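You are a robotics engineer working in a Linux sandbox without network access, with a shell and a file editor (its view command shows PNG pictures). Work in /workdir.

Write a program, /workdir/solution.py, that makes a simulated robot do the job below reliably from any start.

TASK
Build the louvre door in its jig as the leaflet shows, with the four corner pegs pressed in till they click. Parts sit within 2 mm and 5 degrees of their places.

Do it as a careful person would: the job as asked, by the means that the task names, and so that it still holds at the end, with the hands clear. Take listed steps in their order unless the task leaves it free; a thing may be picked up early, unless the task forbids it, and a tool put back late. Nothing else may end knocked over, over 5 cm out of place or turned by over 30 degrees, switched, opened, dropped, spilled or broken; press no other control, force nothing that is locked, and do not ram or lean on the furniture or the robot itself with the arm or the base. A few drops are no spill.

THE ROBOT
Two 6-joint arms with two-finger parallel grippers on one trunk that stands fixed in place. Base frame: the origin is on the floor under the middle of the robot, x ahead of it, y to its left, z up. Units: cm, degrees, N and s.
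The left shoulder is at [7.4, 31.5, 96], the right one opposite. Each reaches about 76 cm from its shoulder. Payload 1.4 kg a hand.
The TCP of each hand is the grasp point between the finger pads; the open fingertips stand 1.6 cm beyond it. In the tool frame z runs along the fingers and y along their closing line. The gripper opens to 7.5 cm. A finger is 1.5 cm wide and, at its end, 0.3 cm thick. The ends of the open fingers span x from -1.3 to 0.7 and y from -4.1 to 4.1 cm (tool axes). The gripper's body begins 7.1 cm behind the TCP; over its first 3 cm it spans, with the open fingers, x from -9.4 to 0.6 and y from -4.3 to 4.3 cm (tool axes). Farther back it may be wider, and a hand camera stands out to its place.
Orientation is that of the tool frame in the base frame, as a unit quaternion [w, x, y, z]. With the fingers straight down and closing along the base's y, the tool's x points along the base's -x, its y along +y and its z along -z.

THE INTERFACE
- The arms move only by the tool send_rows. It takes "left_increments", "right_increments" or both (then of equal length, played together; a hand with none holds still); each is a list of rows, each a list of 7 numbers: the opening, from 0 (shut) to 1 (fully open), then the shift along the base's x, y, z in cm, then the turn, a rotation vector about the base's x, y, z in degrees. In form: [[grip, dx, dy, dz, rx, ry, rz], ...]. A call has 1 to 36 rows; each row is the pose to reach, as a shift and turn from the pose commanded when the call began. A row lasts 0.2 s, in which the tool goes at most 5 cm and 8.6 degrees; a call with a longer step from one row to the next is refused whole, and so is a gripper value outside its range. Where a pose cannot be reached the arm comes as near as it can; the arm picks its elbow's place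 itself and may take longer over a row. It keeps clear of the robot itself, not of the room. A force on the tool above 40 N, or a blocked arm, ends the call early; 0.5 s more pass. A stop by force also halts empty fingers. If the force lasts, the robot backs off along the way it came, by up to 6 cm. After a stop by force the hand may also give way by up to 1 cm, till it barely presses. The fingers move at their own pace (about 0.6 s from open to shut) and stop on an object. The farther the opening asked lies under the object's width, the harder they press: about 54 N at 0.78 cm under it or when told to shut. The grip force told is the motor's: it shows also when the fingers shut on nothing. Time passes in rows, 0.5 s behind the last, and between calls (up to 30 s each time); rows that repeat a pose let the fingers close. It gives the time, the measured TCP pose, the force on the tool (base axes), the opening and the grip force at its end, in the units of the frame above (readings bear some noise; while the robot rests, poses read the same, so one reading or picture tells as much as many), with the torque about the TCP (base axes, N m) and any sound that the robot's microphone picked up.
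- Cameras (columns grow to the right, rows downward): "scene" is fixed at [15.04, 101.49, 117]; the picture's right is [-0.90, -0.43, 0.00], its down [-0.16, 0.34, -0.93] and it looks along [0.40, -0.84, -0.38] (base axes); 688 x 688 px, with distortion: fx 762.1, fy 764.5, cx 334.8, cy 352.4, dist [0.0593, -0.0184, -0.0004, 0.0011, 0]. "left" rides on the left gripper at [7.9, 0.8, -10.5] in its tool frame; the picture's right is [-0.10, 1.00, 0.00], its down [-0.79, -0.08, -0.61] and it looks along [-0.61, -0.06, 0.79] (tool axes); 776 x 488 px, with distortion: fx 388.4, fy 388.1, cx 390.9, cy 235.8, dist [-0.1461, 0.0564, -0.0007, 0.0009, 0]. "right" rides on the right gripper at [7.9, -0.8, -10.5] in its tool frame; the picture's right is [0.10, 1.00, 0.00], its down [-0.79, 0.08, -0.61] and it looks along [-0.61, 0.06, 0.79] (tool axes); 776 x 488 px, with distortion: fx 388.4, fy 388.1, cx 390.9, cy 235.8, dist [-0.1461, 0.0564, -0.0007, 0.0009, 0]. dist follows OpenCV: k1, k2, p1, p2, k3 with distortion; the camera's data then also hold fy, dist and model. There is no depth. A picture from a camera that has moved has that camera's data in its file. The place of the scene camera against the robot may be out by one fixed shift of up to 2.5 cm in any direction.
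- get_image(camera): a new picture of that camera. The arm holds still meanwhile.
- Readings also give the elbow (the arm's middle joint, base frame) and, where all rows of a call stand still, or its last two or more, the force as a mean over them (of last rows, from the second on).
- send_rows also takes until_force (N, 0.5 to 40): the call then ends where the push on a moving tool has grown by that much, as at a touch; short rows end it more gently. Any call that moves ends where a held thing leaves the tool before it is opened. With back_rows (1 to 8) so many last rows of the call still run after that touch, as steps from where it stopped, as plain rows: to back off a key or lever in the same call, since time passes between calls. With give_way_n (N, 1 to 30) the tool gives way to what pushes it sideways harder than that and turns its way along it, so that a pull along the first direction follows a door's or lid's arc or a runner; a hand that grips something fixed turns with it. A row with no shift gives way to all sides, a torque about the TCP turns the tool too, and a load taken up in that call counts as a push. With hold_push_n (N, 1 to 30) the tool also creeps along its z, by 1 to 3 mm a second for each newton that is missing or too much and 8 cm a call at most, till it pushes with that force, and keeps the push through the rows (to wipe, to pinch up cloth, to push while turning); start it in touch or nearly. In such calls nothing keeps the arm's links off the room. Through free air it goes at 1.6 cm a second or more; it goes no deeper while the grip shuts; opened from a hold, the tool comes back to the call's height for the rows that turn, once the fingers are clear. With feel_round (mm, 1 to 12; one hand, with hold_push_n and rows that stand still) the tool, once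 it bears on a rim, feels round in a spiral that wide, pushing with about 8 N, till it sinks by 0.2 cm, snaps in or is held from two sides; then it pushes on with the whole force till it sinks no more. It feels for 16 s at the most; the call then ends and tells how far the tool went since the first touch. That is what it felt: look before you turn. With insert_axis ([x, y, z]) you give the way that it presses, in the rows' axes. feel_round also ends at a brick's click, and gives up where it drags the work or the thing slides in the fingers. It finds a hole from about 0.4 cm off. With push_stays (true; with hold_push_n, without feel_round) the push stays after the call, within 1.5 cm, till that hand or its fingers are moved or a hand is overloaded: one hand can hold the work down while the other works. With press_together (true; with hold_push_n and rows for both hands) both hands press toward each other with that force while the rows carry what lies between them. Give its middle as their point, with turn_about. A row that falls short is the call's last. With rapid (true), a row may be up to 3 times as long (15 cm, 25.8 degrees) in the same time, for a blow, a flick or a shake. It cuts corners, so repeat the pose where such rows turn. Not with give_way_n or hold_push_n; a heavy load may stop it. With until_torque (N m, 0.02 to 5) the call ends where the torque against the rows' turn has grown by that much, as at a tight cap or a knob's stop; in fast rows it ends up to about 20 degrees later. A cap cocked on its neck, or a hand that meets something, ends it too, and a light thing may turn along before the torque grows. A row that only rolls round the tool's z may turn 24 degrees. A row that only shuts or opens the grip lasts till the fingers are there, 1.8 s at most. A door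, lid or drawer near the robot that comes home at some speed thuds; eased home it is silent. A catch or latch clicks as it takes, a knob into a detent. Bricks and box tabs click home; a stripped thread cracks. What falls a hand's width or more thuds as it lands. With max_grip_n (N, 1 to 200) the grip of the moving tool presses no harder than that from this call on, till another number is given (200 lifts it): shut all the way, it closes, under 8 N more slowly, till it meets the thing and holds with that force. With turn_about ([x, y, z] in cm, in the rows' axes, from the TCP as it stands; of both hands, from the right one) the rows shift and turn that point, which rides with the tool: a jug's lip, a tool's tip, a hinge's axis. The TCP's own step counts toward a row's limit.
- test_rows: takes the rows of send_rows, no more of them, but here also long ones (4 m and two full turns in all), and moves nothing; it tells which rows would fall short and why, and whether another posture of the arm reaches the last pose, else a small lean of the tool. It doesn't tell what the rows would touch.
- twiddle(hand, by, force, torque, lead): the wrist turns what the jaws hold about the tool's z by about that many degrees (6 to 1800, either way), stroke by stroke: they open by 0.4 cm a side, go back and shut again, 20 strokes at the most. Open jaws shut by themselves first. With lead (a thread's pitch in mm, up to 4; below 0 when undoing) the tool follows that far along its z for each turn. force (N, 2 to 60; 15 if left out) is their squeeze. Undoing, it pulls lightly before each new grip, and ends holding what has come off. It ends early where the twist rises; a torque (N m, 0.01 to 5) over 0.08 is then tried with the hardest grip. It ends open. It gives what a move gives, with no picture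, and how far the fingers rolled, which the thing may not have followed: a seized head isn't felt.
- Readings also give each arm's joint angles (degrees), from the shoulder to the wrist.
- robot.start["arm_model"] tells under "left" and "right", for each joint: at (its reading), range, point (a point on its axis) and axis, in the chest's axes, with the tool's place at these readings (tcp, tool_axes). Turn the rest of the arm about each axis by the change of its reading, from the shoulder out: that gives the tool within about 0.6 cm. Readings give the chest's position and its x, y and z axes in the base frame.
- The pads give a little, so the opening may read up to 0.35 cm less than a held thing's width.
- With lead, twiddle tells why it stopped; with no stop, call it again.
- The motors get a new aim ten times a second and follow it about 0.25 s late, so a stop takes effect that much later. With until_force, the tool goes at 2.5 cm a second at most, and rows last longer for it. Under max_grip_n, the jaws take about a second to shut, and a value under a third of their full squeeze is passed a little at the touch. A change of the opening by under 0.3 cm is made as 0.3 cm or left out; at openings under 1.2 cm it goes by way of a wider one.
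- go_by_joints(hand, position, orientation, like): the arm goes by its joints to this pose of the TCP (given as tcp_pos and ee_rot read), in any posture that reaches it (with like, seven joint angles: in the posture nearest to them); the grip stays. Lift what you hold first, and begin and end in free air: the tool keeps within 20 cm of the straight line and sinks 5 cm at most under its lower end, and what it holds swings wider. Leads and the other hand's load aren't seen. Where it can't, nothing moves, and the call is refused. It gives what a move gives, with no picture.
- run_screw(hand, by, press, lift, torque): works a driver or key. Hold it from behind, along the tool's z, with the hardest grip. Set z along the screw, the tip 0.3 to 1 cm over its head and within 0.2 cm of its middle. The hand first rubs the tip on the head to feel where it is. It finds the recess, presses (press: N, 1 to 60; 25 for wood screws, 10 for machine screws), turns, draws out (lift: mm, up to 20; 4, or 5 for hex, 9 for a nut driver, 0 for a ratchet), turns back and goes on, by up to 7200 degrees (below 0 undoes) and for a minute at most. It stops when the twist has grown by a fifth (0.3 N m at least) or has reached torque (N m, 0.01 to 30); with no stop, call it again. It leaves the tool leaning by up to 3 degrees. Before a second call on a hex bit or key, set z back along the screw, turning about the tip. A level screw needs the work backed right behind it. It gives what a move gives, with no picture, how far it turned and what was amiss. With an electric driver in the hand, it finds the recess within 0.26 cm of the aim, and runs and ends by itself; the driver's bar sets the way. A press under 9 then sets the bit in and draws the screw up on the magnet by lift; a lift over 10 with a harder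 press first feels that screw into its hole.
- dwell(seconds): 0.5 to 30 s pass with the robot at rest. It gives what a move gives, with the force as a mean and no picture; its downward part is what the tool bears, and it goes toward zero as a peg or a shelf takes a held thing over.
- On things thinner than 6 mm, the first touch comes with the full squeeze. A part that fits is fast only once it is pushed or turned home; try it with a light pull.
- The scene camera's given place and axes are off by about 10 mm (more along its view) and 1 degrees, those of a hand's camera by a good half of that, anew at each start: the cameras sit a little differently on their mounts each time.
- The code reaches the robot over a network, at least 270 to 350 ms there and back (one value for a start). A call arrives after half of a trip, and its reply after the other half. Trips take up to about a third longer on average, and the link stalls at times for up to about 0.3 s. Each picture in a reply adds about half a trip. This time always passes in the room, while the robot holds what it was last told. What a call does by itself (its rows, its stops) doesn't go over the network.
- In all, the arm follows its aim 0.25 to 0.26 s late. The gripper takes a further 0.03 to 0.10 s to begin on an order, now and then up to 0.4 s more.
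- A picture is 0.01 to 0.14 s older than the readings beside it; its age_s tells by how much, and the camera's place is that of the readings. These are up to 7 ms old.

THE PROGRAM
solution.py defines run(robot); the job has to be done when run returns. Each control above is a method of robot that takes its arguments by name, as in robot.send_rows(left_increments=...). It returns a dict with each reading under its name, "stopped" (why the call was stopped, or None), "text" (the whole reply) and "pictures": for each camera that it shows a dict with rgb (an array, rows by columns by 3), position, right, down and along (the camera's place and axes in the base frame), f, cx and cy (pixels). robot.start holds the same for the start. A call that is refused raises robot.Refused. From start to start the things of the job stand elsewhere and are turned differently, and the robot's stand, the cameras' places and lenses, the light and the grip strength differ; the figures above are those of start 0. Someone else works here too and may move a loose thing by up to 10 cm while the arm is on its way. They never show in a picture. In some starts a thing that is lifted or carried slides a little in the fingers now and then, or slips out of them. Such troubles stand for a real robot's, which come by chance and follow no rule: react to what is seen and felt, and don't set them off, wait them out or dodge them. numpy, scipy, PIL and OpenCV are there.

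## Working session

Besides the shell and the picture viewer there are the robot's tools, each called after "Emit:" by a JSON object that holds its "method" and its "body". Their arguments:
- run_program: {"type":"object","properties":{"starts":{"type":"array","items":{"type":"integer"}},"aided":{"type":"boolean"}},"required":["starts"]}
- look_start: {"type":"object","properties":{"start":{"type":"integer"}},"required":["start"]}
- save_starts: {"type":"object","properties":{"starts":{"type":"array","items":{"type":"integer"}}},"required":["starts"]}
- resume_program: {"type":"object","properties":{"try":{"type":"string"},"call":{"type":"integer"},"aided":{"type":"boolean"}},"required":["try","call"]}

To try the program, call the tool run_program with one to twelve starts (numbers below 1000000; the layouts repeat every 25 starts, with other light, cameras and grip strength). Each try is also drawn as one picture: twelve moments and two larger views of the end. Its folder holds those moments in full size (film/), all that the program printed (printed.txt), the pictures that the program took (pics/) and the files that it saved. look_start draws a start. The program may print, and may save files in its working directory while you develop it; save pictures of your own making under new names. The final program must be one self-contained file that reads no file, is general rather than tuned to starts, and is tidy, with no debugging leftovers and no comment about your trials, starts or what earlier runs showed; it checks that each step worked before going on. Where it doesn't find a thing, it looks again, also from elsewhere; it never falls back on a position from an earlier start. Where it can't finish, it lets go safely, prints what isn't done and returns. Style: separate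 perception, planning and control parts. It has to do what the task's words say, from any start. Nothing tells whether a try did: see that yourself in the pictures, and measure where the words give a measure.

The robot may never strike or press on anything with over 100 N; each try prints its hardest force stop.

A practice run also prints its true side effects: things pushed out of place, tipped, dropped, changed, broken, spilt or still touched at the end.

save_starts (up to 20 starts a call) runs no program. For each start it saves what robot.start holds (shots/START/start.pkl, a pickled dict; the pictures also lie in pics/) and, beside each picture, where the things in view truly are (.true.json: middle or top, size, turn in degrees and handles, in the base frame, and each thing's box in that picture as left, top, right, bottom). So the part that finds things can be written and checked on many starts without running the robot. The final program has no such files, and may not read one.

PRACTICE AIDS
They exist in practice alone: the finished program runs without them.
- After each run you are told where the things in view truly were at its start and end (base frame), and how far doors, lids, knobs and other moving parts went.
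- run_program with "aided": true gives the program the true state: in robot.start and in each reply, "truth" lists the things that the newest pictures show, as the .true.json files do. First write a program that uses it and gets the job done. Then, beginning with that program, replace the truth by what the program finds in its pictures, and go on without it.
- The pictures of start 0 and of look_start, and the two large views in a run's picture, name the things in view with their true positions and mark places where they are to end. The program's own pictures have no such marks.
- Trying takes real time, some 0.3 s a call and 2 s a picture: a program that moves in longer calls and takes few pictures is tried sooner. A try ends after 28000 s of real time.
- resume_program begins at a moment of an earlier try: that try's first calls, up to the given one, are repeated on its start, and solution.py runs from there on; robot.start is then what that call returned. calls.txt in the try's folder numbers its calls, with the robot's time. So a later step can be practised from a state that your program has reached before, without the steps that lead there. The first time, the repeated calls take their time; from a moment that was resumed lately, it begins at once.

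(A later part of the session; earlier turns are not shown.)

```bash
cd /workdir; cat src/c_arm.py src/d_perception.py
```

```text
# ======================================================================================
# Arm model
# ======================================================================================

SIDE = {"left": 1, "right": -1}
JOINT_LOW = np.array([-148.0, -88, 2, -88, 2, -118])
JOINT_HIGH = np.array([173.0, 118, 175, 88, 178, 118])
SHOULDER_OFFSET, UPPER_ARM, FOREARM, ELBOW_BEND, WRIST_LINK = 2.0, 26.4, 25.225, 13.76, 7.4
WRIST_TO_TCP = np.array([4.4, 0, 16.6])


def arm_base(hand):
    return np.array([6.0, 30.0 * SIDE[hand], 96.0])


def arm_points(hand, joints):
    """Shoulder, elbow, wrist pitch joint and wrist middle, and the tool's axes."""
    side = SIDE[hand]
    swing = rot(z=-side * joints[0])
    pitches = np.radians([joints[1], joints[1] + joints[2] - ELBOW_BEND, joints[1] + joints[2] + joints[3]])
    links = np.array([UPPER_ARM, FOREARM, WRIST_LINK])[:, None] * np.c_[np.sin(pitches), np.zeros(3), np.cos(pitches)]
    points = np.cumsum(np.vstack([[SHOULDER_OFFSET, 0, 0], links]), 0) @ swing.T + arm_base(hand)
    axes = swing @ rot(y=np.degrees(pitches[2])) @ rot(x=-side * (joints[4] - 90)) @ rot(z=-side * joints[5])
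    return points, axes


def forward(hand, joints):
    points, axes = arm_points(hand, joints)
    return pose(points[3] + axes @ WRIST_TO_TCP, axes)


def backward(hand, tools):
    """Joint angles for one tool pose or an array of them; NaN where it is out of reach."""
    side, axes = SIDE[hand], tools[..., :3, :3]
    wrist = tools[..., :3, 3] - axes @ WRIST_TO_TCP - arm_base(hand)
    swing = np.arctan2(wrist[..., 1], wrist[..., 0])
    cos, sin = np.cos(swing)[..., None], np.sin(swing)[..., None]
    outward, across = cos * axes[..., 0, :] + sin * axes[..., 1, :], cos * axes[..., 1, :] - sin * axes[..., 0, :]
    pitch = np.arctan2(outward[..., 2], axes[..., 2, 2]) % (2 * np.pi)
    out = np.hypot(wrist[..., 0], wrist[..., 1]) - SHOULDER_OFFSET - WRIST_LINK * np.sin(pitch)
    up = wrist[..., 2] - WRIST_LINK * np.cos(pitch)
    bend = (out ** 2 + up ** 2 - UPPER_ARM ** 2 - FOREARM ** 2) / (2 * UPPER_ARM * FOREARM)
    elbow = np.where(np.abs(bend) <= 1, np.arccos(np.clip(bend, -1, 1)), np.nan)
    lift = np.arctan2(out, up) - np.arctan2(FOREARM * np.sin(elbow), UPPER_ARM + FOREARM * bend)
    elbow = elbow + np.radians(ELBOW_BEND)
    return np.degrees(np.stack([-side * swing, lift, elbow, pitch - lift - elbow,
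                                np.pi / 2 + side * np.arcsin(np.clip(across[..., 2], -1, 1)),
                                -side * np.arctan2(across[..., 0], across[..., 1])], -1))


def joint_room(joints):
    """Degrees left to the nearest joint limit or to a straight elbow; negative if there is none."""
    room = np.minimum(joints - JOINT_LOW, JOINT_HIGH - joints).min(-1)
    return np.nan_to_num(np.minimum(room, (joints[..., 2] - ELBOW_BEND - 10) / 2), nan=-99.0)


class Calibration:
    """Maps joint readings to true tool poses: joint offsets, sag and the arm's foot, learnt from sightings of the jig."""

    ARM_SIGMAS = [1.5, 1.5, 1.5, 2.5, 2.5, 3.5] + [0.7, 0.7, 1.5, 1.0] + [0.3, 0.3, 0.3, 0.6, 0.6, 0.3]
    SIZE = len(ARM_SIGMAS)

    def __init__(self):
        self.state = np.zeros(2 * self.SIZE + 3)
        self.cov = np.diag(np.square(self.ARM_SIGMAS * 2 + [1.0] * 3))
        self.forget_jig(np.eye(4))

    def forget_jig(self, guess):
        self.state[-3:] = guess[0, 3], guess[1, 3], heading(guess)
        self.cov[-3:], self.cov[:, -3:] = 0, 0
        self.cov[-3:, -3:] = np.diag([25.0, 25.0, 100.0])

    def jig(self, state=None):
        x, y, yaw = (self.state if state is None else state)[-3:]
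        return pose((x, y, JIG_FLOOR), rot(z=yaw))

    def tool(self, hand, joints, state=None):
        own = (self.state if state is None else state)[self.SIZE * HANDS.index(hand):][:self.SIZE]
        points, axes = arm_points(hand, joints)
        weight = points[3] + 5 * axes[:, 2]
        hinge = np.cross([0, 0, 1], points[0] - arm_base(hand)) / SHOULDER_OFFSET
        hinges = np.array([hinge, hinge, hinge, -SIDE[hand] * np.cross(hinge, points[3] - points[2]) / WRIST_LINK])
        levers = np.einsum("ij,ij->i", np.cross(weight - points, [0, 0, -1]), hinges)
        sag = np.r_[0, own[6:10] * (levers - [35, 25, 0, 0]) / [20, 20, 12, 12], 0]
        foot = pose(arm_base(hand))
        return foot @ from_twist(own[10:]) @ inverse(foot) @ forward(hand, joints + own[:6] + sag)

    def joints(self, hand, tool, near):
        """The readings at which the tool truly has this pose, or NaN."""
        joints = near
        for _ in range(4):
            joints = backward(hand, tool @ inverse(self.tool(hand, joints)) @ forward(hand, joints))
            if np.isnan(joints).any():
                break
        return joints

    def slopes(self, function):
        here = inverse(function(self.state))
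        return np.stack([to_twist(here @ function(self.state + step)) / 0.01
                         for step in np.eye(len(self.state)) * 0.01], 1)

    def tool_spread(self, hand, joints):
        """How far the tool may be from where it is thought to be, relative to the jig."""
        slopes = self.slopes(lambda state: inverse(self.jig(state)) @ self.tool(hand, joints, state))
        return slopes @ self.cov @ slopes.T

    def learn(self, hand, joints, tool_in_jig, cov):
        """Take in one measured pose of the tool relative to the jig."""
        def predicted(state):
            return inverse(self.jig(state)) @ self.tool(hand, joints, state)

        before = self.state.copy()
        for _ in range(2):
            slopes = self.slopes(predicted)
            miss = to_twist(inverse(predicted(self.state)) @ tool_in_jig) + slopes @ (self.state - before)
            gain = self.cov @ slopes.T @ np.linalg.inv(slopes @ self.cov @ slopes.T + cov)
            self.state = before + gain @ miss
        self.cov = self.cov - gain @ slopes @ self.cov
        self.cov = (self.cov + self.cov.T) / 2


# ======================================================================================
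# Perception: pictures and the fitting of shapes to their edges
# ======================================================================================

ANGLE_BINS = 12


def picture_pose(picture):
    left, _, right = np.linalg.svd(np.array([picture["right"], picture["down"], picture["along"]]).T)
    return pose(picture["position"], left @ right)


def sample(image, pixels):
    """Bilinear values of an image at pixels given as rows x columns x 2."""
    pixels = pixels.astype(np.float32)
    return cv2.remap(image, pixels[..., 0], pixels[..., 1], cv2.INTER_LINEAR, borderMode=cv2.BORDER_REPLICATE)


def edge_distances(slope_x, slope_y, strength):
    """For each edge direction, every pixel's distance from the nearest such edge."""
    channel = (slope_x ** 2 + slope_y ** 2).argmax(2)[..., None]
    dx, dy = (np.take_along_axis(slope, channel, 2)[..., 0] for slope in (slope_x, slope_y))
    edges = cv2.Canny((dx * 16).astype(np.int16), (dy * 16).astype(np.int16), 8 * strength, 16 * strength,
                      L2gradient=True) > 0
    angle = np.arctan2(dy, dx) % np.pi * (ANGLE_BINS / np.pi)
    half = ANGLE_BINS / 2
    return np.stack([cv2.distanceTransform((~edges | (np.abs((angle - k + half) % ANGLE_BINS - half) > 1))
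                                           .astype(np.uint8), cv2.DIST_L2, 3) for k in range(ANGLE_BINS)])


def angle_bin(along):
    return np.round(np.arctan2(along[..., 0], -along[..., 1]) % np.pi * (ANGLE_BINS / np.pi)).astype(int) % ANGLE_BINS


class View:
    """One picture of a hand camera, with the camera's pose and the part that the gripper leaves free."""

    def __init__(self, picture, tool, mount, opening=None):
        self.rgb = picture["rgb"]
        self.height, self.width = self.rgb.shape[:2]
        self.focal = np.array([picture["f"], picture["fy"]])
        self.centre = np.array([picture["cx"], picture["cy"]])
        self.dist = np.array(picture["dist"], float)
        self.tool, self.mount = tool, mount
        self.smooth = cv2.GaussianBlur(self.rgb.astype(np.float32), (0, 0), 0.7)
        self.slope_x = cv2.Sobel(self.smooth, -1, 1, 0, ksize=3) / 8
        self.slope_y = cv2.Sobel(self.smooth, -1, 0, 1, ksize=3) / 8
        self.free = self.clear_of_gripper(opening)
        self._distances = None

    @property
    def camera(self):
        return self.tool @ self.mount

    @property
    def distances(self):
        if self._distances is None:
            self._distances = edge_distances(self.slope_x, self.slope_y, 5.0)
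        return self._distances

    def clear_of_gripper(self, opening):
        covered = np.zeros((self.height, self.width), np.uint8)
        for piece in gripper_pieces(opening) if opening is not None else ():
            pixels = self.project(apply(inverse(self.mount), piece))
            cv2.fillConvexPoly(covered, cv2.convexHull(pixels.round().astype(np.int32)), 1)
        covered[[0, -1]] = covered[:, [0, -1]] = 1
        return cv2.dilate(covered, np.ones((7, 7))) == 0

    def project(self, points):
        """Pixels of points given in the camera's frame."""
        depth = np.maximum(points[..., 2], 0.5)
        x, y = points[..., 0] / depth, points[..., 1] / depth
        k1, k2, p1, p2, k3 = self.dist
        r = np.minimum(x * x + y * y, 2.5)
        gain = 1 + r * (k1 + r * (k2 + r * k3))
        return np.stack([x * gain + 2 * p1 * x * y + p2 * (r + 2 * x * x),
                         y * gain + p1 * (r + 2 * y * y) + 2 * p2 * x * y], -1) * self.focal + self.centre

    def pixels(self, points):
        """Pixels of points given in the base frame."""
        return self.project(apply(inverse(self.camera), points))

    def indices(self, pixels):
        return (pixels[..., 1].round().clip(0, self.height - 1).astype(int),
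                pixels[..., 0].round().clip(0, self.width - 1).astype(int))

    def shows(self, points):
        return self.free[self.indices(self.pixels(points))] & (apply(inverse(self.camera), points)[..., 2] > 3)

    def colours(self, points):
        return self.smooth[self.indices(self.pixels(points))]


class Sighting:
    """A shape's pose as fitted in one picture."""

    def __init__(self, place, information, cov, seen, hits):
        self.pose, self.information, self.cov = place, information, cov
        self.seen, self.hits = seen, hits
        self.count = int(hits.sum())
        self.share = self.count / max(len(seen), 1)

    @property
    def merit(self):
        return self.count - 0.6 * (len(self.seen) - self.count)


def visible_edges(view, shape, place, others):
    """The shape's edge samples that nothing hides, with their pixels and their directions in the picture."""
    to_camera = inverse(view.camera) @ place
    eye = inverse(to_camera)[:3, 3]
    points, tangents = shape.edges(eye)
    inside = apply(to_camera, points)
    pixels = view.project(inside)
    along = view.project(apply(to_camera, points + 0.02 * tangents)) - pixels
    length = np.linalg.norm(along, axis=1)
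    seen = np.flatnonzero((inside[:, 2] > 3) & (length * inside[:, 2] > 0.005 * view.focal[0]))
    blocks = shape.blocks if others is None else shape.blocks + others.moved(inverse(place))
    seen = seen[~blocks.hide(points[seen], eye)]
    return seen, points[seen], pixels[seen], along[seen] / length[seen, None]


def search_pose(view, shape, place, cov, others=None, rounds=10, tries=300):
    """Annealed random search for the pose at which the shape's edges lie on edges of the picture."""
    _, points, pixels, along = visible_edges(view, shape, place, others)
    keep = np.flatnonzero((np.abs(pixels - view.centre) < view.centre + 40).all(1))
    keep = RANDOM.permutation(keep)[:220]
    if len(keep) < 8:
        return place
    points, bins = points[keep], angle_bin(along[keep])
    to_camera, stiffness = inverse(view.camera) @ place, np.linalg.inv(cov)
    mean, scatter, blur = np.zeros(6), cov, None
    for step in range(rounds):
        twists = RANDOM.multivariate_normal(mean, scatter, tries * (4 if step == 0 else 1))
        twists[0] = mean
        turns = Rotation.from_rotvec(np.radians(twists[:, 3:])).as_matrix()
        pixels = view.project(apply(to_camera, points @ turns.transpose(0, 2, 1) + twists[:, None, :3]))
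        blur = np.clip(np.median(pixels.std(0)) / 3, 1.5, 8) if blur is None else max(1.2, 0.8 * blur)
        rows, columns = view.indices(pixels)
        match = 1 / (1 + (view.distances[bins, rows, columns] / blur) ** 2) - 0.45
        score = (match * view.free[rows, columns]).sum(1) - 0.5 * ((twists @ stiffness) * twists).sum(1)
        best = twists[np.argsort(-score)[:tries // 10]]
        mean, scatter = best[:8].mean(0), 1.1 * np.cov(best.T) + 1e-4 * cov
    return place @ from_twist(best[0])


def edge_peaks(view, pixels, along, reach):
    """Offsets and strengths of the picture's edges across each sample."""
    normals = np.c_[-along[:, 1], along[:, 0]]
    steps = np.arange(-reach - 1, reach + 2.0)
    lines = pixels[:, None] + steps[None, :, None] * normals[:, None]
    dx, dy = (sum(sample(slope, lines + aside * along[:, None]) for aside in (-1.5, 0, 1.5)) / 3
              for slope in (view.slope_x, view.slope_y))
    across = np.linalg.norm(dx * normals[:, :1, None] + dy * normals[:, 1:, None], axis=2)
    askew = np.linalg.norm(dx * along[:, :1, None] + dy * along[:, 1:, None], axis=2)[:, 1:-1]
    before, here, after = across[:, :-2], across[:, 1:-1], across[:, 2:]
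    peak = (here > before) & (here >= after) & (here > 3) & (askew < 0.45 * here)
    offsets = steps[1:-1] + np.where(peak, 0.5 * (before - after) / np.minimum(before - 2 * here + after, -1e-6), 0)
    return normals, offsets, np.where(peak, here, 0)


def refine_pose(view, shape, place, guess, cov, others=None, reaches=(4, 3)):
    """Robust least squares on the edges near the shape's outline, held to the guess by its covariance."""
    stiffness, to_view = np.linalg.inv(cov), inverse(view.camera)
    nudges = [from_twist(step) for step in np.eye(6) * 0.01]
    for reach in reaches:
        seen, points, pixels, along = visible_edges(view, shape, place, others)
        free = view.free[view.indices(pixels)]
        seen, points, pixels, along = seen[free], points[free], pixels[free], along[free]
        if len(seen) < 6:
            return Sighting(place, np.zeros((6, 6)), cov, seen, np.zeros(len(seen), bool))
        normals, offsets, strengths = edge_peaks(view, pixels, along, reach)
        rows = np.arange(len(seen))

        def across(at):
            return ((view.project(apply(to_view @ at, points)) - pixels) * normals).sum(1)

        slopes = np.stack([across(place @ nudge) for nudge in nudges], 1) / 0.01
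        for width in np.maximum(reach * np.array([0.6, 0.45, 0.35, 0.28, 0.25]), 0.7):
            now = across(place)
            appeal = np.sqrt(strengths) * np.exp(-0.5 * ((offsets - now[:, None]) / (1.5 * width)) ** 2)
            chosen = appeal.argmax(1)
            found, miss = appeal[rows, chosen] > 1e-3, offsets[rows, chosen] - now
            weights = found / (1 + (miss / width) ** 2) ** 2
            information = slopes.T @ (slopes * weights[:, None])
            pull = slopes.T @ (weights * miss) - stiffness @ to_twist(inverse(guess) @ place)
            place = place @ from_twist(np.linalg.solve(information + stiffness, pull))
    return Sighting(place, information, np.linalg.inv(information + stiffness), seen, found & (np.abs(miss) < 1.3))


def locate(view, shape, guess, cov, others=None, searches=2):
    """The best fit of a shape near a guess; cov is the guess's covariance in the shape's own frame."""
    starts = [guess] + [search_pose(view, shape, guess, cov, others) for _ in range(searches)]
    fits = [refine_pose(view, shape, start, guess, cov, others) for start in starts]

    def worth(fit):
        away = to_twist(inverse(guess) @ fit.pose)
        return fit.merit - 0.5 * away @ np.linalg.solve(cov, away)

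    return max(fits, key=worth)
```

```bash
cd /workdir; cat dev/tools.py dev/build.sh dev/mont.py; sed -n 1,200p dev/eng0.py
```

```text
import sys,pickle,glob,json,time
sys.path.insert(0,'/workdir/dev')
from lib import *
import lib
from mont import mont
np.set_printoptions(precision=2,suppress=True,linewidth=200)
def q2R(q): return Rotation.from_quat([q[1],q[2],q[3],q[0]]).as_matrix()
def start(s): return pickle.load(open(f'/workdir/shots/{s}/start.pkl','rb'))
def given_mount(st,h): return inverse(pose(st[h+'_tcp_pos'],q2R(st[h+'_ee_rot'])))@picture_pose(st['pictures'][h])
def draw(v,shape,T,fit=None,z=1,im=None,others=None,gamma=1,col=(0,0,255)):
    if im is None:
        im=v.rgb if gamma==1 else (255*(v.rgb/255.)**gamma).astype(np.uint8)
        im=cv2.resize(im,None,fx=z,fy=z,interpolation=cv2.INTER_CUBIC)
    seen,pts,px,al=visible_edges(v,shape,T,others)
    hit=dict(zip(fit.seen,fit.hits)) if fit is not None else None
    for i,p,t,fr in zip(seen,(px+.5)*z-.5,al*max(2,z),v.free[v.indices(px)]):
        if not fr: continue
        c=col if hit is None or hit.get(i,False) else (255,0,255)
        cv2.line(im,tuple(((p-t)*16).astype(int)),tuple(((p+t)*16).astype(int)),c,1,cv2.LINE_AA,4)
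    return im
def fit_params(items,P,keys,reach=3,iters=6,verbose=True):
    """items: dicts with view, build(P), pose, guess, cov, others."""
    for it in range(iters):
        H=np.eye(len(keys))*2.;b=np.zeros(len(keys))
        for d in items:
            v=d['view'];S=d['build'](P)
            f=refine_pose(v,S,d['pose'],d['guess'],d['cov'],d.get('others'),(reach,)); d['pose']=T=f.pose; d['fit']=f
            seen,pts,px,al=visible_edges(v,S,T,d.get('others')); k=v.free[v.indices(px)]; seen,pts,px,al=seen[k],pts[k],px[k],al[k]
            if len(seen)<6: continue
            n,off,st=edge_peaks(v,px,al,reach); ap=np.sqrt(st)*np.exp(-.5*(off/(reach*.5))**2); j=ap.argmax(1); r=np.arange(len(j)); e=off[r,j]
            w=(ap[r,j]>1e-3)/(1+(e/(reach/3))**2)**2
            eye=(inverse(T)@v.camera)[:3,3]
            Jp=np.stack([((v.pixels(apply(T@from_twist(s),pts))-px)*n).sum(1) for s in np.eye(6)*.01],1)/.01
            Jm=np.stack([((v.pixels(apply(T,d['build']({**P,k:P[k]+.01}).edges(eye)[0][seen]))-px)*n).sum(1) for k in keys],1)/.01
            K0=np.linalg.inv(d['cov']); A=Jp.T@(Jp*w[:,None])+K0; B=Jp.T@(Jm*w[:,None]); K=np.linalg.solve(A,B)
            H+=Jm.T@(Jm*w[:,None])-B.T@K; b+=Jm.T@(w*e)-K.T@(Jp.T@(w*e)-K0@to_twist(inverse(d['guess'])@T))
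        for k,x in zip(keys,np.linalg.solve(H,b)): P[k]+=float(x)
    if verbose: print({k:round(P[k],3) for k in keys},'share',np.mean([d['fit'].share for d in items]).round(2))
#!/bin/bash
# usage: build.sh [extra files appended]
cd /workdir; cat src/[a-z]_*.py > dev/lib.py; cat dev/lib.py "$@" > solution.py
import sys,pickle,cv2,numpy as np
def mont(ims,cols,out,scale=1):
    h=max(i.shape[0] for i in ims); w=max(i.shape[1] for i in ims)
    rows=(len(ims)+cols-1)//cols
    W=np.zeros((h*rows,w*cols,3),np.uint8)
    for k,i in enumerate(ims): W[h*(k//cols):h*(k//cols)+i.shape[0],w*(k%cols):w*(k%cols)+i.shape[1]]=i
    if scale!=1: W=cv2.resize(W,None,fx=scale,fy=scale,interpolation=cv2.INTER_AREA if scale<1 else cv2.INTER_CUBIC)
    cv2.imwrite(out,W[...,::-1])
if __name__=='__main__':
    d=sys.argv[1]; ims=[]
    for k in sys.argv[4:]:
        im=pickle.load(open(f'{d}/p{int(k):03d}.pkl','rb'))['pic']['rgb'].copy()
        cv2.putText(im,k,(5,20),0,0.7,(255,0,255),2); ims.append(im)
    mont(ims,int(sys.argv[2]),'/workdir/pics/m.png',float(sys.argv[3]))
import numpy as np, cv2, pickle
from scipy.spatial.transform import Rotation as Rot
from base0 import *
def pose(R=None,p=(0,0,0)):
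    T=np.eye(4); T[:3,3]=p
    if R is not None: T[:3,:3]=R
    return T
def inv(T): return pose(T[:3,:3].T,-T[:3,:3].T@T[:3,3])
def app(T,P): return np.asarray(P)@T[:3,:3].T+T[:3,3]
def tw(x): return pose(rv(x[3:]),x[:3])
class View:
    def __init__(s,pic):
        s.rgb=pic['rgb']; s.f=np.array([pic['f'],pic['fy']]); s.c=np.array([pic['cx'],pic['cy']]); s.k=np.array(pic['dist'])
        R=np.array([pic['right'],pic['down'],pic['along']]).T; u,_,vt=np.linalg.svd(R)
        s.T=pose(u@vt,pic['position']); s.h,s.w=s.rgb.shape[:2]
        im=cv2.GaussianBlur(s.rgb.astype(np.float32),(0,0),0.7)
        s.gx=cv2.Sobel(im,-1,1,0,ksize=3)/8; s.gy=cv2.Sobel(im,-1,0,1,ksize=3)/8
        s.mask=None
    def proj(s,P):
        z=np.maximum(P[...,2],0.5); x=P[...,0]/z; y=P[...,1]/z; r=np.minimum(x*x+y*y,3.)
        k1,k2,p1,p2,k3=s.k; g=1+r*(k1+r*(k2+r*k3))
        return np.stack([x*g+2*p1*x*y+p2*(r+2*x*x),y*g+p1*(r+2*y*y)+2*p2*x*y],-1)*s.f+s.c
    def rays(s,uv):
        K=np.array([[s.f[0],0,s.c[0]],[0,s.f[1],s.c[1]],[0,0,1]])
        n=cv2.undistortPointsIter(np.asarray(uv,float).reshape(-1,1,2),K,s.k,None,None,(3,30,1e-6)).reshape(-1,2) if hasattr(cv2,'undistortPointsIter') else cv2.undistortPoints(np.asarray(uv,float).reshape(-1,1,2),K,s.k,criteria=(3,30,1e-6)).reshape(-1,2)
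        return np.c_[n,np.ones(len(n))]
class Model:
    def __init__(s): s.P=[];s.D=[];s.S=[];s.tag=[]
    def line(s,a,b,n=None,tag=0):
        a=np.array(a,float);b=np.array(b,float);L=np.linalg.norm(b-a); n=n or 8
        for t in (np.arange(n)+1)/(n+1): s.P.append(a+(b-a)*t); s.D.append((b-a)/L); s.tag.append(tag)
    def circle(s,c,r,n=12,tag=0):
        for t in np.arange(n)*2*np.pi/n:
            s.P.append(np.array(c)+r*np.array([np.cos(t),np.sin(t),0])); s.D.append([-np.sin(t),np.cos(t),0]); s.tag.append(tag)
    def box(s,a,b,T=np.eye(4)):
        lo=np.minimum(a,b);hi=np.maximum(a,b); s.S.append((inv(T),lo+.02,hi-.02))
    def done(s): s.P=np.array(s.P);s.D=np.array(s.D,float);s.tag=np.array(s.tag); return s
def hidden(P,eye,S):
    out=np.zeros(len(P),bool)
    for T,lo,hi in S:
        a=app(T,P); d=app(T,eye)-a; d[np.abs(d)<1e-9]=1e-9
        t0=(lo-a)/d;t1=(hi-a)/d
        n=np.minimum(t0,t1).max(1); f=np.maximum(t0,t1).min(1)
        out|=(n<f)&(f>0)&(n<1)
    return out
def search(v,M,T,rng,sel=None):
    """T: model->cam. returns idx,normal,uv,cand offsets,strength"""
    Pc=app(T,M.P); uv=v.proj(Pc); t=v.proj(app(T,M.P+.02*M.D))-uv; L=np.linalg.norm(t,axis=1); t/=L[:,None]+1e-9
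    okk=(Pc[:,2]>3)&(uv[:,0]>4)&(uv[:,0]<v.w-5)&(uv[:,1]>4)&(uv[:,1]<v.h-5)&~hidden(M.P,inv(T)[:3,3],M.S)&(L>.02*.25*v.f[0]/np.maximum(Pc[:,2],1))
    if sel is not None: okk&=sel
    i=np.nonzero(okk)[0]
    if v.mask is not None: i=i[v.mask[uv[i,1].astype(int),uv[i,0].astype(int)]==0]
    uv=uv[i];t=t[i];n=np.c_[-t[:,1],t[:,0]]
    s=np.arange(-rng-1,rng+2,1.)
    d=0;e=0
    for a in(-1.5,0,1.5):
        q=(uv[:,None]+s[None,:,None]*n[:,None]+a*t[:,None]).astype(np.float32)
        gx=cv2.remap(v.gx,q[...,0],q[...,1],1);gy=cv2.remap(v.gy,q[...,0],q[...,1],1)
        d=d+gx*n[:,0,None,None]+gy*n[:,1,None,None]; e=e+gx*t[:,0,None,None]+gy*t[:,1,None,None]
    m=np.linalg.norm(d,axis=2)/3; e=np.linalg.norm(e,axis=2)/3
    a,b,c=m[:,:-2],m[:,1:-1],m[:,2:]
    pk=(b>a)&(b>=c)&(b>3)&(e[:,1:-1]<.45*b)
    off=s[1:-1]+np.where(pk,.5*(a-c)/np.minimum(a-2*b+c,-1e-6),0)
    return i,n,uv,off,np.where(pk,b,0)
def pick(off,st,r,sig):
    w=np.sqrt(st)*np.exp(-.5*((off-r[:,None])/sig)**2); k=w.argmax(1); j=np.arange(len(k))
    return off[j,k],w[j,k]>1e-3
def fit(v,M,T,rngs=(12,6,3),sel=None):
    for rng in rngs:
        i,n,uv,off,st=search(v,M,T,rng,sel); P=M.P[i]
        for it in range(6):
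            sig=max(rng*(.6,.5,.4,.33,.28,.25)[it],.7)
            r=((v.proj(app(T,P))-uv)*n).sum(1); o,g=pick(off,st,r,sig*1.5); e=o-r
            w=g/(1+(e/sig)**2)**2
            J=np.stack([((v.proj(app(T@tw(np.eye(6)[k]*.01),P))-uv)*n).sum(1)-r for k in range(6)],1)/.01
            x=np.linalg.solve(J.T@(J*w[:,None])+np.eye(6)*.5,J.T@(w*e)); T=T@tw(x)
    inl=g&(np.abs(e)<1.2)
    return T,dict(i=i,n=n,tgt=uv+o[:,None]*n,inl=inl,e=e,frac=inl.mean(),rms=np.sqrt(np.mean(e[inl]**2)))
def draw(v,M,T,info=None,z=1,im=None,roi=None):
    if im is None: im=cv2.resize(v.rgb,None,fx=z,fy=z,interpolation=cv2.INTER_CUBIC)
    if info is None:
        i,n,uv,_,_=search(v,M,T,1); inl=np.ones(len(i),bool)
    else: i=info['i'];n=info['n'];inl=info['inl']
    uv=(v.proj(app(T,M.P[i]))+.5)*z-.5
    for p,m,g in zip(uv,n,inl):
        t=np.array([m[1],-m[0]])*2
        cv2.line(im,tuple(((p-t)*16).astype(int)),tuple(((p+t)*16).astype(int)),(0,0,255) if g else (255,0,255),1,cv2.LINE_AA,4)
    return im
def fingermask(v,h):
    poly=np.array([(286,200),(128,385),(190,488),(620,488),(690,385),(610,285),(494,181),(484,200),(495,375),(400,388),(400,435),(303,435),(303,215)])
    m=np.zeros((v.h,v.w),np.uint8)
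    if h=='right': poly=np.array([(290,173),(140,320),(85,385),(150,488),(600,488),(680,390),(503,192),(487,205),(487,435),(395,435),(392,385),(285,375),(299,190)])
    cv2.fillPoly(m,[poly.astype(np.int32)],1); v.mask=cv2.dilate(m,np.ones((7,7)))
JP=dict(L=16.1,W=13.3,h=2.8,pl=10.75,pw=7.75,ph=.25,bx=14.6,by=11.6,bw=1.2,lx=4.25,ly=4.25,ch=.25,cz=.25,bh=.8,off=0.)
def jig(P):
    M=Model(); L,W,h=P['L'],P['W'],P['h']; bh=P['bh']
    M.box([-L,-W,-h],[L,W,0]); M.box([-P['pl'],-P['pw'],0],[P['pl'],P['pw'],P['ph']])
    for s in(1,-1):
        for z in(0,-h):
            M.line([-L,s*W,z],[L,s*W,z],24,1+(z<0)); M.line([s*L,-W,z],[s*L,W,z],20,1+(z<0))
        for z in(P['ph'],0):
            M.line([-P['pl'],s*P['pw'],z],[P['pl'],s*P['pw'],z],14,3); M.line([s*P['pl'],-P['pw'],z],[s*P['pl'],P['pw'],z],10,3)
        for t in(1,-1):
            x0,y0,w=P['bx'],P['by'],P['bw']; x1,y1=x0+w,y0+w; xa=x0-P['lx']; ya=y0-P['ly']; c=P['ch']
            M.line([s*L,t*W,0],[s*L,t*W,-h],3,2)
            M.box([s*xa,t*y0,0],[s*x1,t*y1,bh-c]); M.box([s*x0,t*ya,0],[s*x1,t*y1,bh-c])
            M.box([s*xa,t*(y0+c),0],[s*x1,t*y1,bh]); M.box([s*(x0+c),t*ya,0],[s*x1,t*y1,bh])
            for z,c,tg in((0,0,4),(bh,P['ch'],5),(bh-P['cz'],0,6)):
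                o=[(xa,y0+c),(x0+c,y0+c),(x0+c,ya),(x1,ya),(x1,y1),(xa,y1),(xa,y0+c)]
                for a,b,n in zip(o,o[1:],(6,6,2,8,8,2)[:2 if tg==6 else 6]): M.line([s*a[0],t*a[1],z],[s*b[0],t*b[1],z],n,tg)
    return M.done()
def chamfer(v):
    if hasattr(v,'dt'): return v.dt
    m=v.gx**2+v.gy**2; k=m.argmax(2)[...,None]
    gx=np.take_along_axis(v.gx,k,2)[...,0]; gy=np.take_along_axis(v.gy,k,2)[...,0]
    e=cv2.Canny((gx*16).astype(np.int16),(gy*16).astype(np.int16),16*2.5,16*5,L2gradient=True)>0
    a=np.arctan2(gy,gx)%np.pi*(12/np.pi)
    v.dt=np.stack([cv2.distanceTransform((~(e&(np.abs((a-b+6)%12-6)<1.))).astype(np.uint8),cv2.DIST_L2,3) for b in range(12)])
    return v.dt
def anneal(v,M,T,sd,centre,rng=np.random.default_rng(0),n=500,rounds=12,s0=8,sel=None):
    dt=chamfer(v)
    vis=~hidden(M.P,inv(T)[:3,3],M.S)
    if sel is not None: vis&=sel
    P=app(T,M.P[vis])-centre; D=M.D[vis]@T[:3,:3].T
    a=v.proj(P+centre); t=v.proj(P+centre+.02*D)-a; b=(np.round(np.arctan2(t[:,0],-t[:,1])%np.pi*(12/np.pi))%12).astype(int)
    mu=np.zeros(6); C=np.diag(np.square(sd))
    for r in range(rounds):
        X=rng.multivariate_normal(mu,C,n*(4 if r==0 else 1)); X[0]=mu
        R=Rot.from_rotvec(np.radians(X[:,3:])).as_matrix()
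        uv=v.proj(P@R.transpose(0,2,1)+(X[:,None,:3]+centre))
        x=uv[...,0].round().astype(int);y=uv[...,1].round().astype(int); ins=(x>=0)&(x<v.w)&(y>=0)&(y<v.h); x=x.clip(0,v.w-1);y=y.clip(0,v.h-1)
        if v.mask is not None: ins&=v.mask[y,x]==0
        sig=max(1.2,s0*.8**r); sc=np.where(ins,1/(1+(dt[b,y,x]/sig)**2)-.45,0).sum(1)-.5*((X/sd)**2).sum(1)
        el=X[np.argsort(-sc)[:n//12]]; mu=el[:10].mean(0); C=np.cov(el.T)*1.1+np.diag(np.square(sd))*1e-4
    X=el[0]
    return pose(rv(X[3:]),X[:3]+centre)@pose(None,-centre)@T
```

View /workdir/start0/pics/000_scene.png

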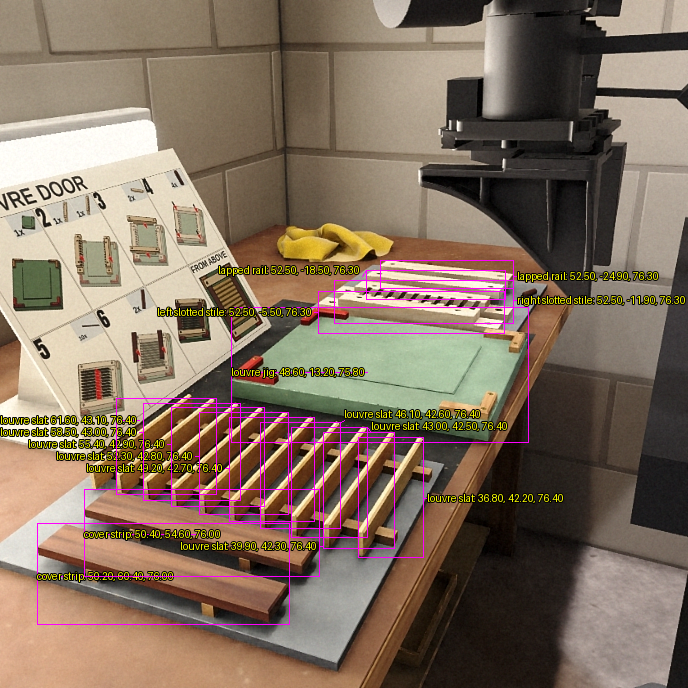

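View /workdir/runs/004_start20/film.png

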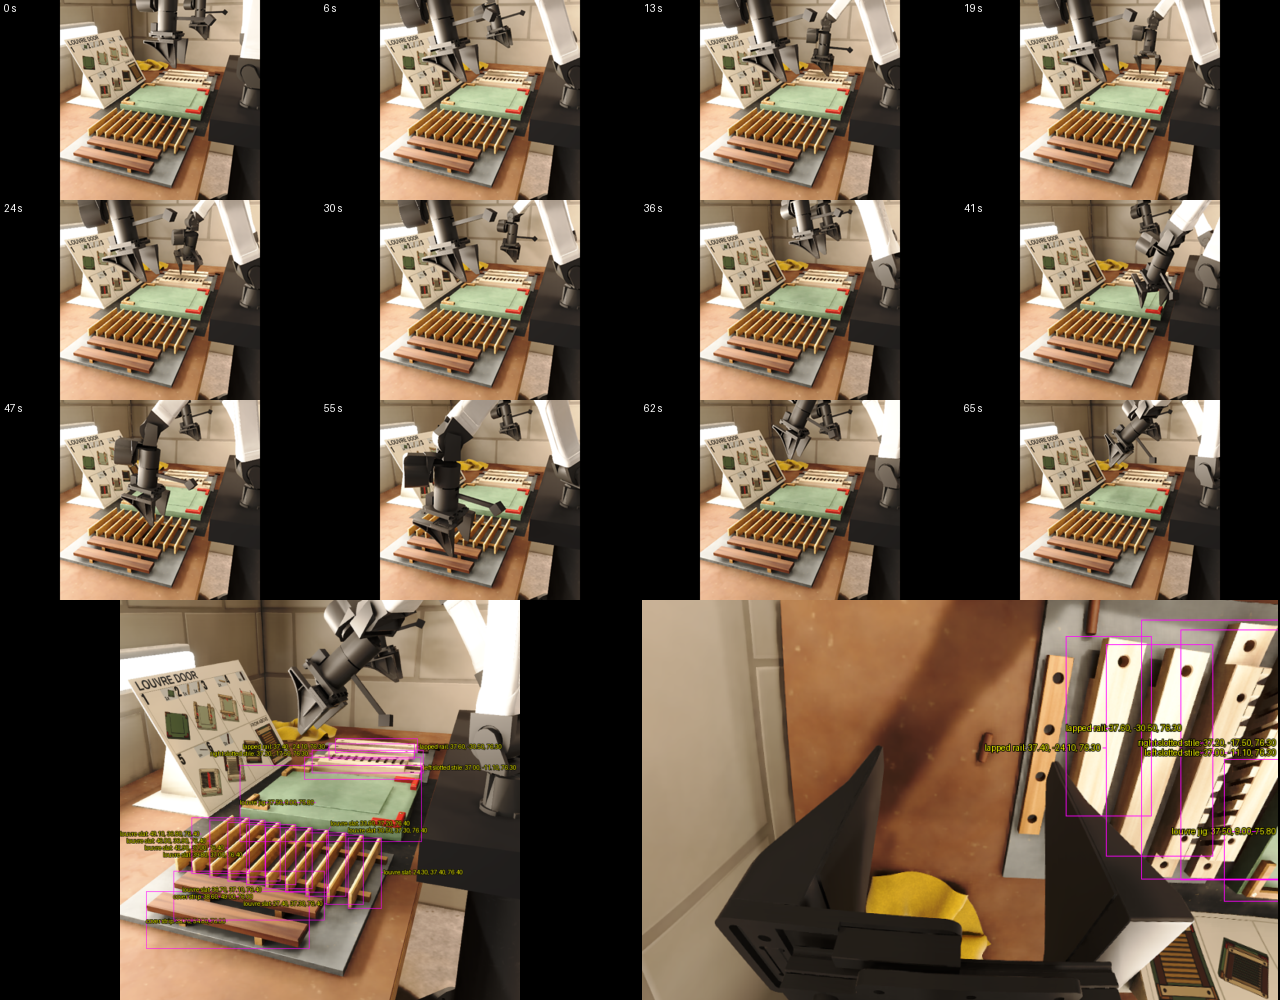

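```bash
cd /workdir; python3 dev/mont.py runs/004_start20 3 0.8 0 1 2 3 4 5 6 7 8 9 10 11; cp pics/m.png pics/m1.png;  python3 dev/mont.py runs/004_start20 3 0.8 12 13 14 15 16 17 18 19 20 21; cat dev/base0.py; cat summ.py
```

```text
import numpy as np, pickle, time, cv2
from scipy.spatial.transform import Rotation as Rot
def q2R(q): return Rot.from_quat([q[1],q[2],q[3],q[0]]).as_matrix()
def rv(v): return Rot.from_rotvec(np.radians(v)).as_matrix()
def vr(R): return np.degrees(Rot.from_matrix(R).as_rotvec())
DOWN=np.diag([-1.,1,-1])
def ori(yaw=0,pitch=0,roll=0):
    # pitch>0: fingers point outward (camera side down)
    return rv([0,0,yaw])@rv([0,-pitch,0])@rv([roll,0,0])@DOWN
class Rig:
    def __init__(s,robot):
        s.r=robot; s.last=robot.start; s.log=[]
        s.cmd={h:[np.array(s.last[h+'_tcp_pos'],float),q2R(s.last[h+'_ee_rot'])] for h in('left','right')}
        s.grip={'left':1.,'right':1.}; s.n=0
    def pose(s,h): return np.array(s.last[h+'_tcp_pos'],float),q2R(s.last[h+'_ee_rot'])
    def move(s,h,p=None,R=None,grip=None,step=3.,astep=7.,hold=0,**kw):
        p0,R0=s.cmd[h]
        p=p0 if p is None else np.array(p,float); R=R0 if R is None else R
        if grip is not None: s.grip[h]=grip
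        d=p-p0; w=vr(R@R0.T)
        n=int(max(1,np.ceil(np.linalg.norm(d)/step),np.ceil(np.linalg.norm(w)/astep)))
        rows=[[s.grip[h],*(d*k/n),*(w*k/n)] for k in range(1,n+1)]
        rows+= [rows[-1]]*hold
        s.last=s.r.send_rows(**{h+'_increments':[[float(x) for x in r] for r in rows]},**kw)
        s.cmd[h]=[p,R]
        return s.last
    def pic(s,h):
        r=s.r.get_image(camera=h)
        rec={k:v for k,v in r.items() if k not in('pictures',)}
        rec['pic']=r['pictures'][h]; rec['cam']=h; rec['cmd']={k:(v[0].copy(),v[1].copy()) for k,v in s.cmd.items()}
        rec['read']={k:v for k,v in s.last.items() if k not in('pictures','truth')}
        pickle.dump(rec,open(f'p{s.n:03d}.pkl','wb')); s.n+=1
        return r
SIDE={'left':1,'right':-1}
LO=np.array([-148,-88,2,-88,2,-118.]); HI=np.array([173,118,175,88,178,118.])
def Ry(a): return rv([0,a,0])
def fk(q,h):
    s=SIDE[h]; Rz=rv([0,0,-s*q[0]])
    p=np.array([2.,0,0])+Ry(q[1])@[0,0,26.4]+Ry(q[1]+q[2]-13.76)@[0,0,25.225]
    R=Ry(q[1]+q[2]+q[3]); p=p+R@[0,0,7.4]
    R=R@rv([-s*(q[4]-90),0,0])@rv([0,0,-s*q[5]])
    p=p+R@[4.4,0,16.6]
    return np.array([6,30*s,96.])+Rz@p,Rz@R
def ik(p,R,h):
    s=SIDE[h]; w=np.asarray(p)-R@[4.4,0,16.6]-[6,30*s,96.]
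    phi=np.degrees(np.arctan2(w[1],w[0])); M=rv([0,0,-phi])@R
    th=np.degrees(np.arctan2(M[0,2],M[2,2]))%360; al=-np.degrees(np.arcsin(M[1,2])); be=np.degrees(np.arctan2(M[1,0],M[1,1]))
    r=np.hypot(w[0],w[1])-2-7.4*np.sin(np.radians(th)); z=w[2]-7.4*np.cos(np.radians(th))
    c=(r*r+z*z-26.4**2-25.225**2)/(2*26.4*25.225)
    if abs(c)>1: return None
    e=np.arccos(c); q1=np.degrees(np.arctan2(r,z)-np.arctan2(25.225*np.sin(e),26.4+25.225*c)); q2=np.degrees(e)+13.76
    return np.array([-s*phi,q1,q2,th-q1-q2,90-s*al,-s*be])
def ok(p,R,h,m=4):
    q=ik(p,R,h)
    return q is not None and np.all(q>LO+m) and np.all(q<HI-m) and q[2]>30
def jq(r,h): return np.array(r[h+'_joint angles'])[[0,1,3,4,5,6]]
import json,sys,pickle
for s in map(int,sys.argv[1:]):
    th={}
    for c in ['scene','right','left']:
        for t in json.load(open(f'shots/{s}/pics/000_{c}.true.json'))['things']:
            th[(t['name'],tuple(t['centre']))]=t
    d=pickle.load(open(f'shots/{s}/start.pkl','rb'))
    print('== start',s,'L',d['left_tcp_pos'],'R',d['right_tcp_pos'],'chest',d['chest position'], 'scene',d['pictures']['scene']['position'])
    sl=[t for k,t in sorted(th.items()) if t['name']=='louvre slat']
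    for k,t in sorted(th.items()):
        if t['name']=='louvre slat' and t is not sl[0] and t is not sl[-1]: continue
        print('  ',t['name'],t['centre'],t['size'],t['yaw'],t['tilt'],t['foot_top_z'],{a:b for a,b in t.items() if a not in('name','centre','size','yaw','tilt','foot_top_z','box')})
    print('   nslats',len(sl))
```

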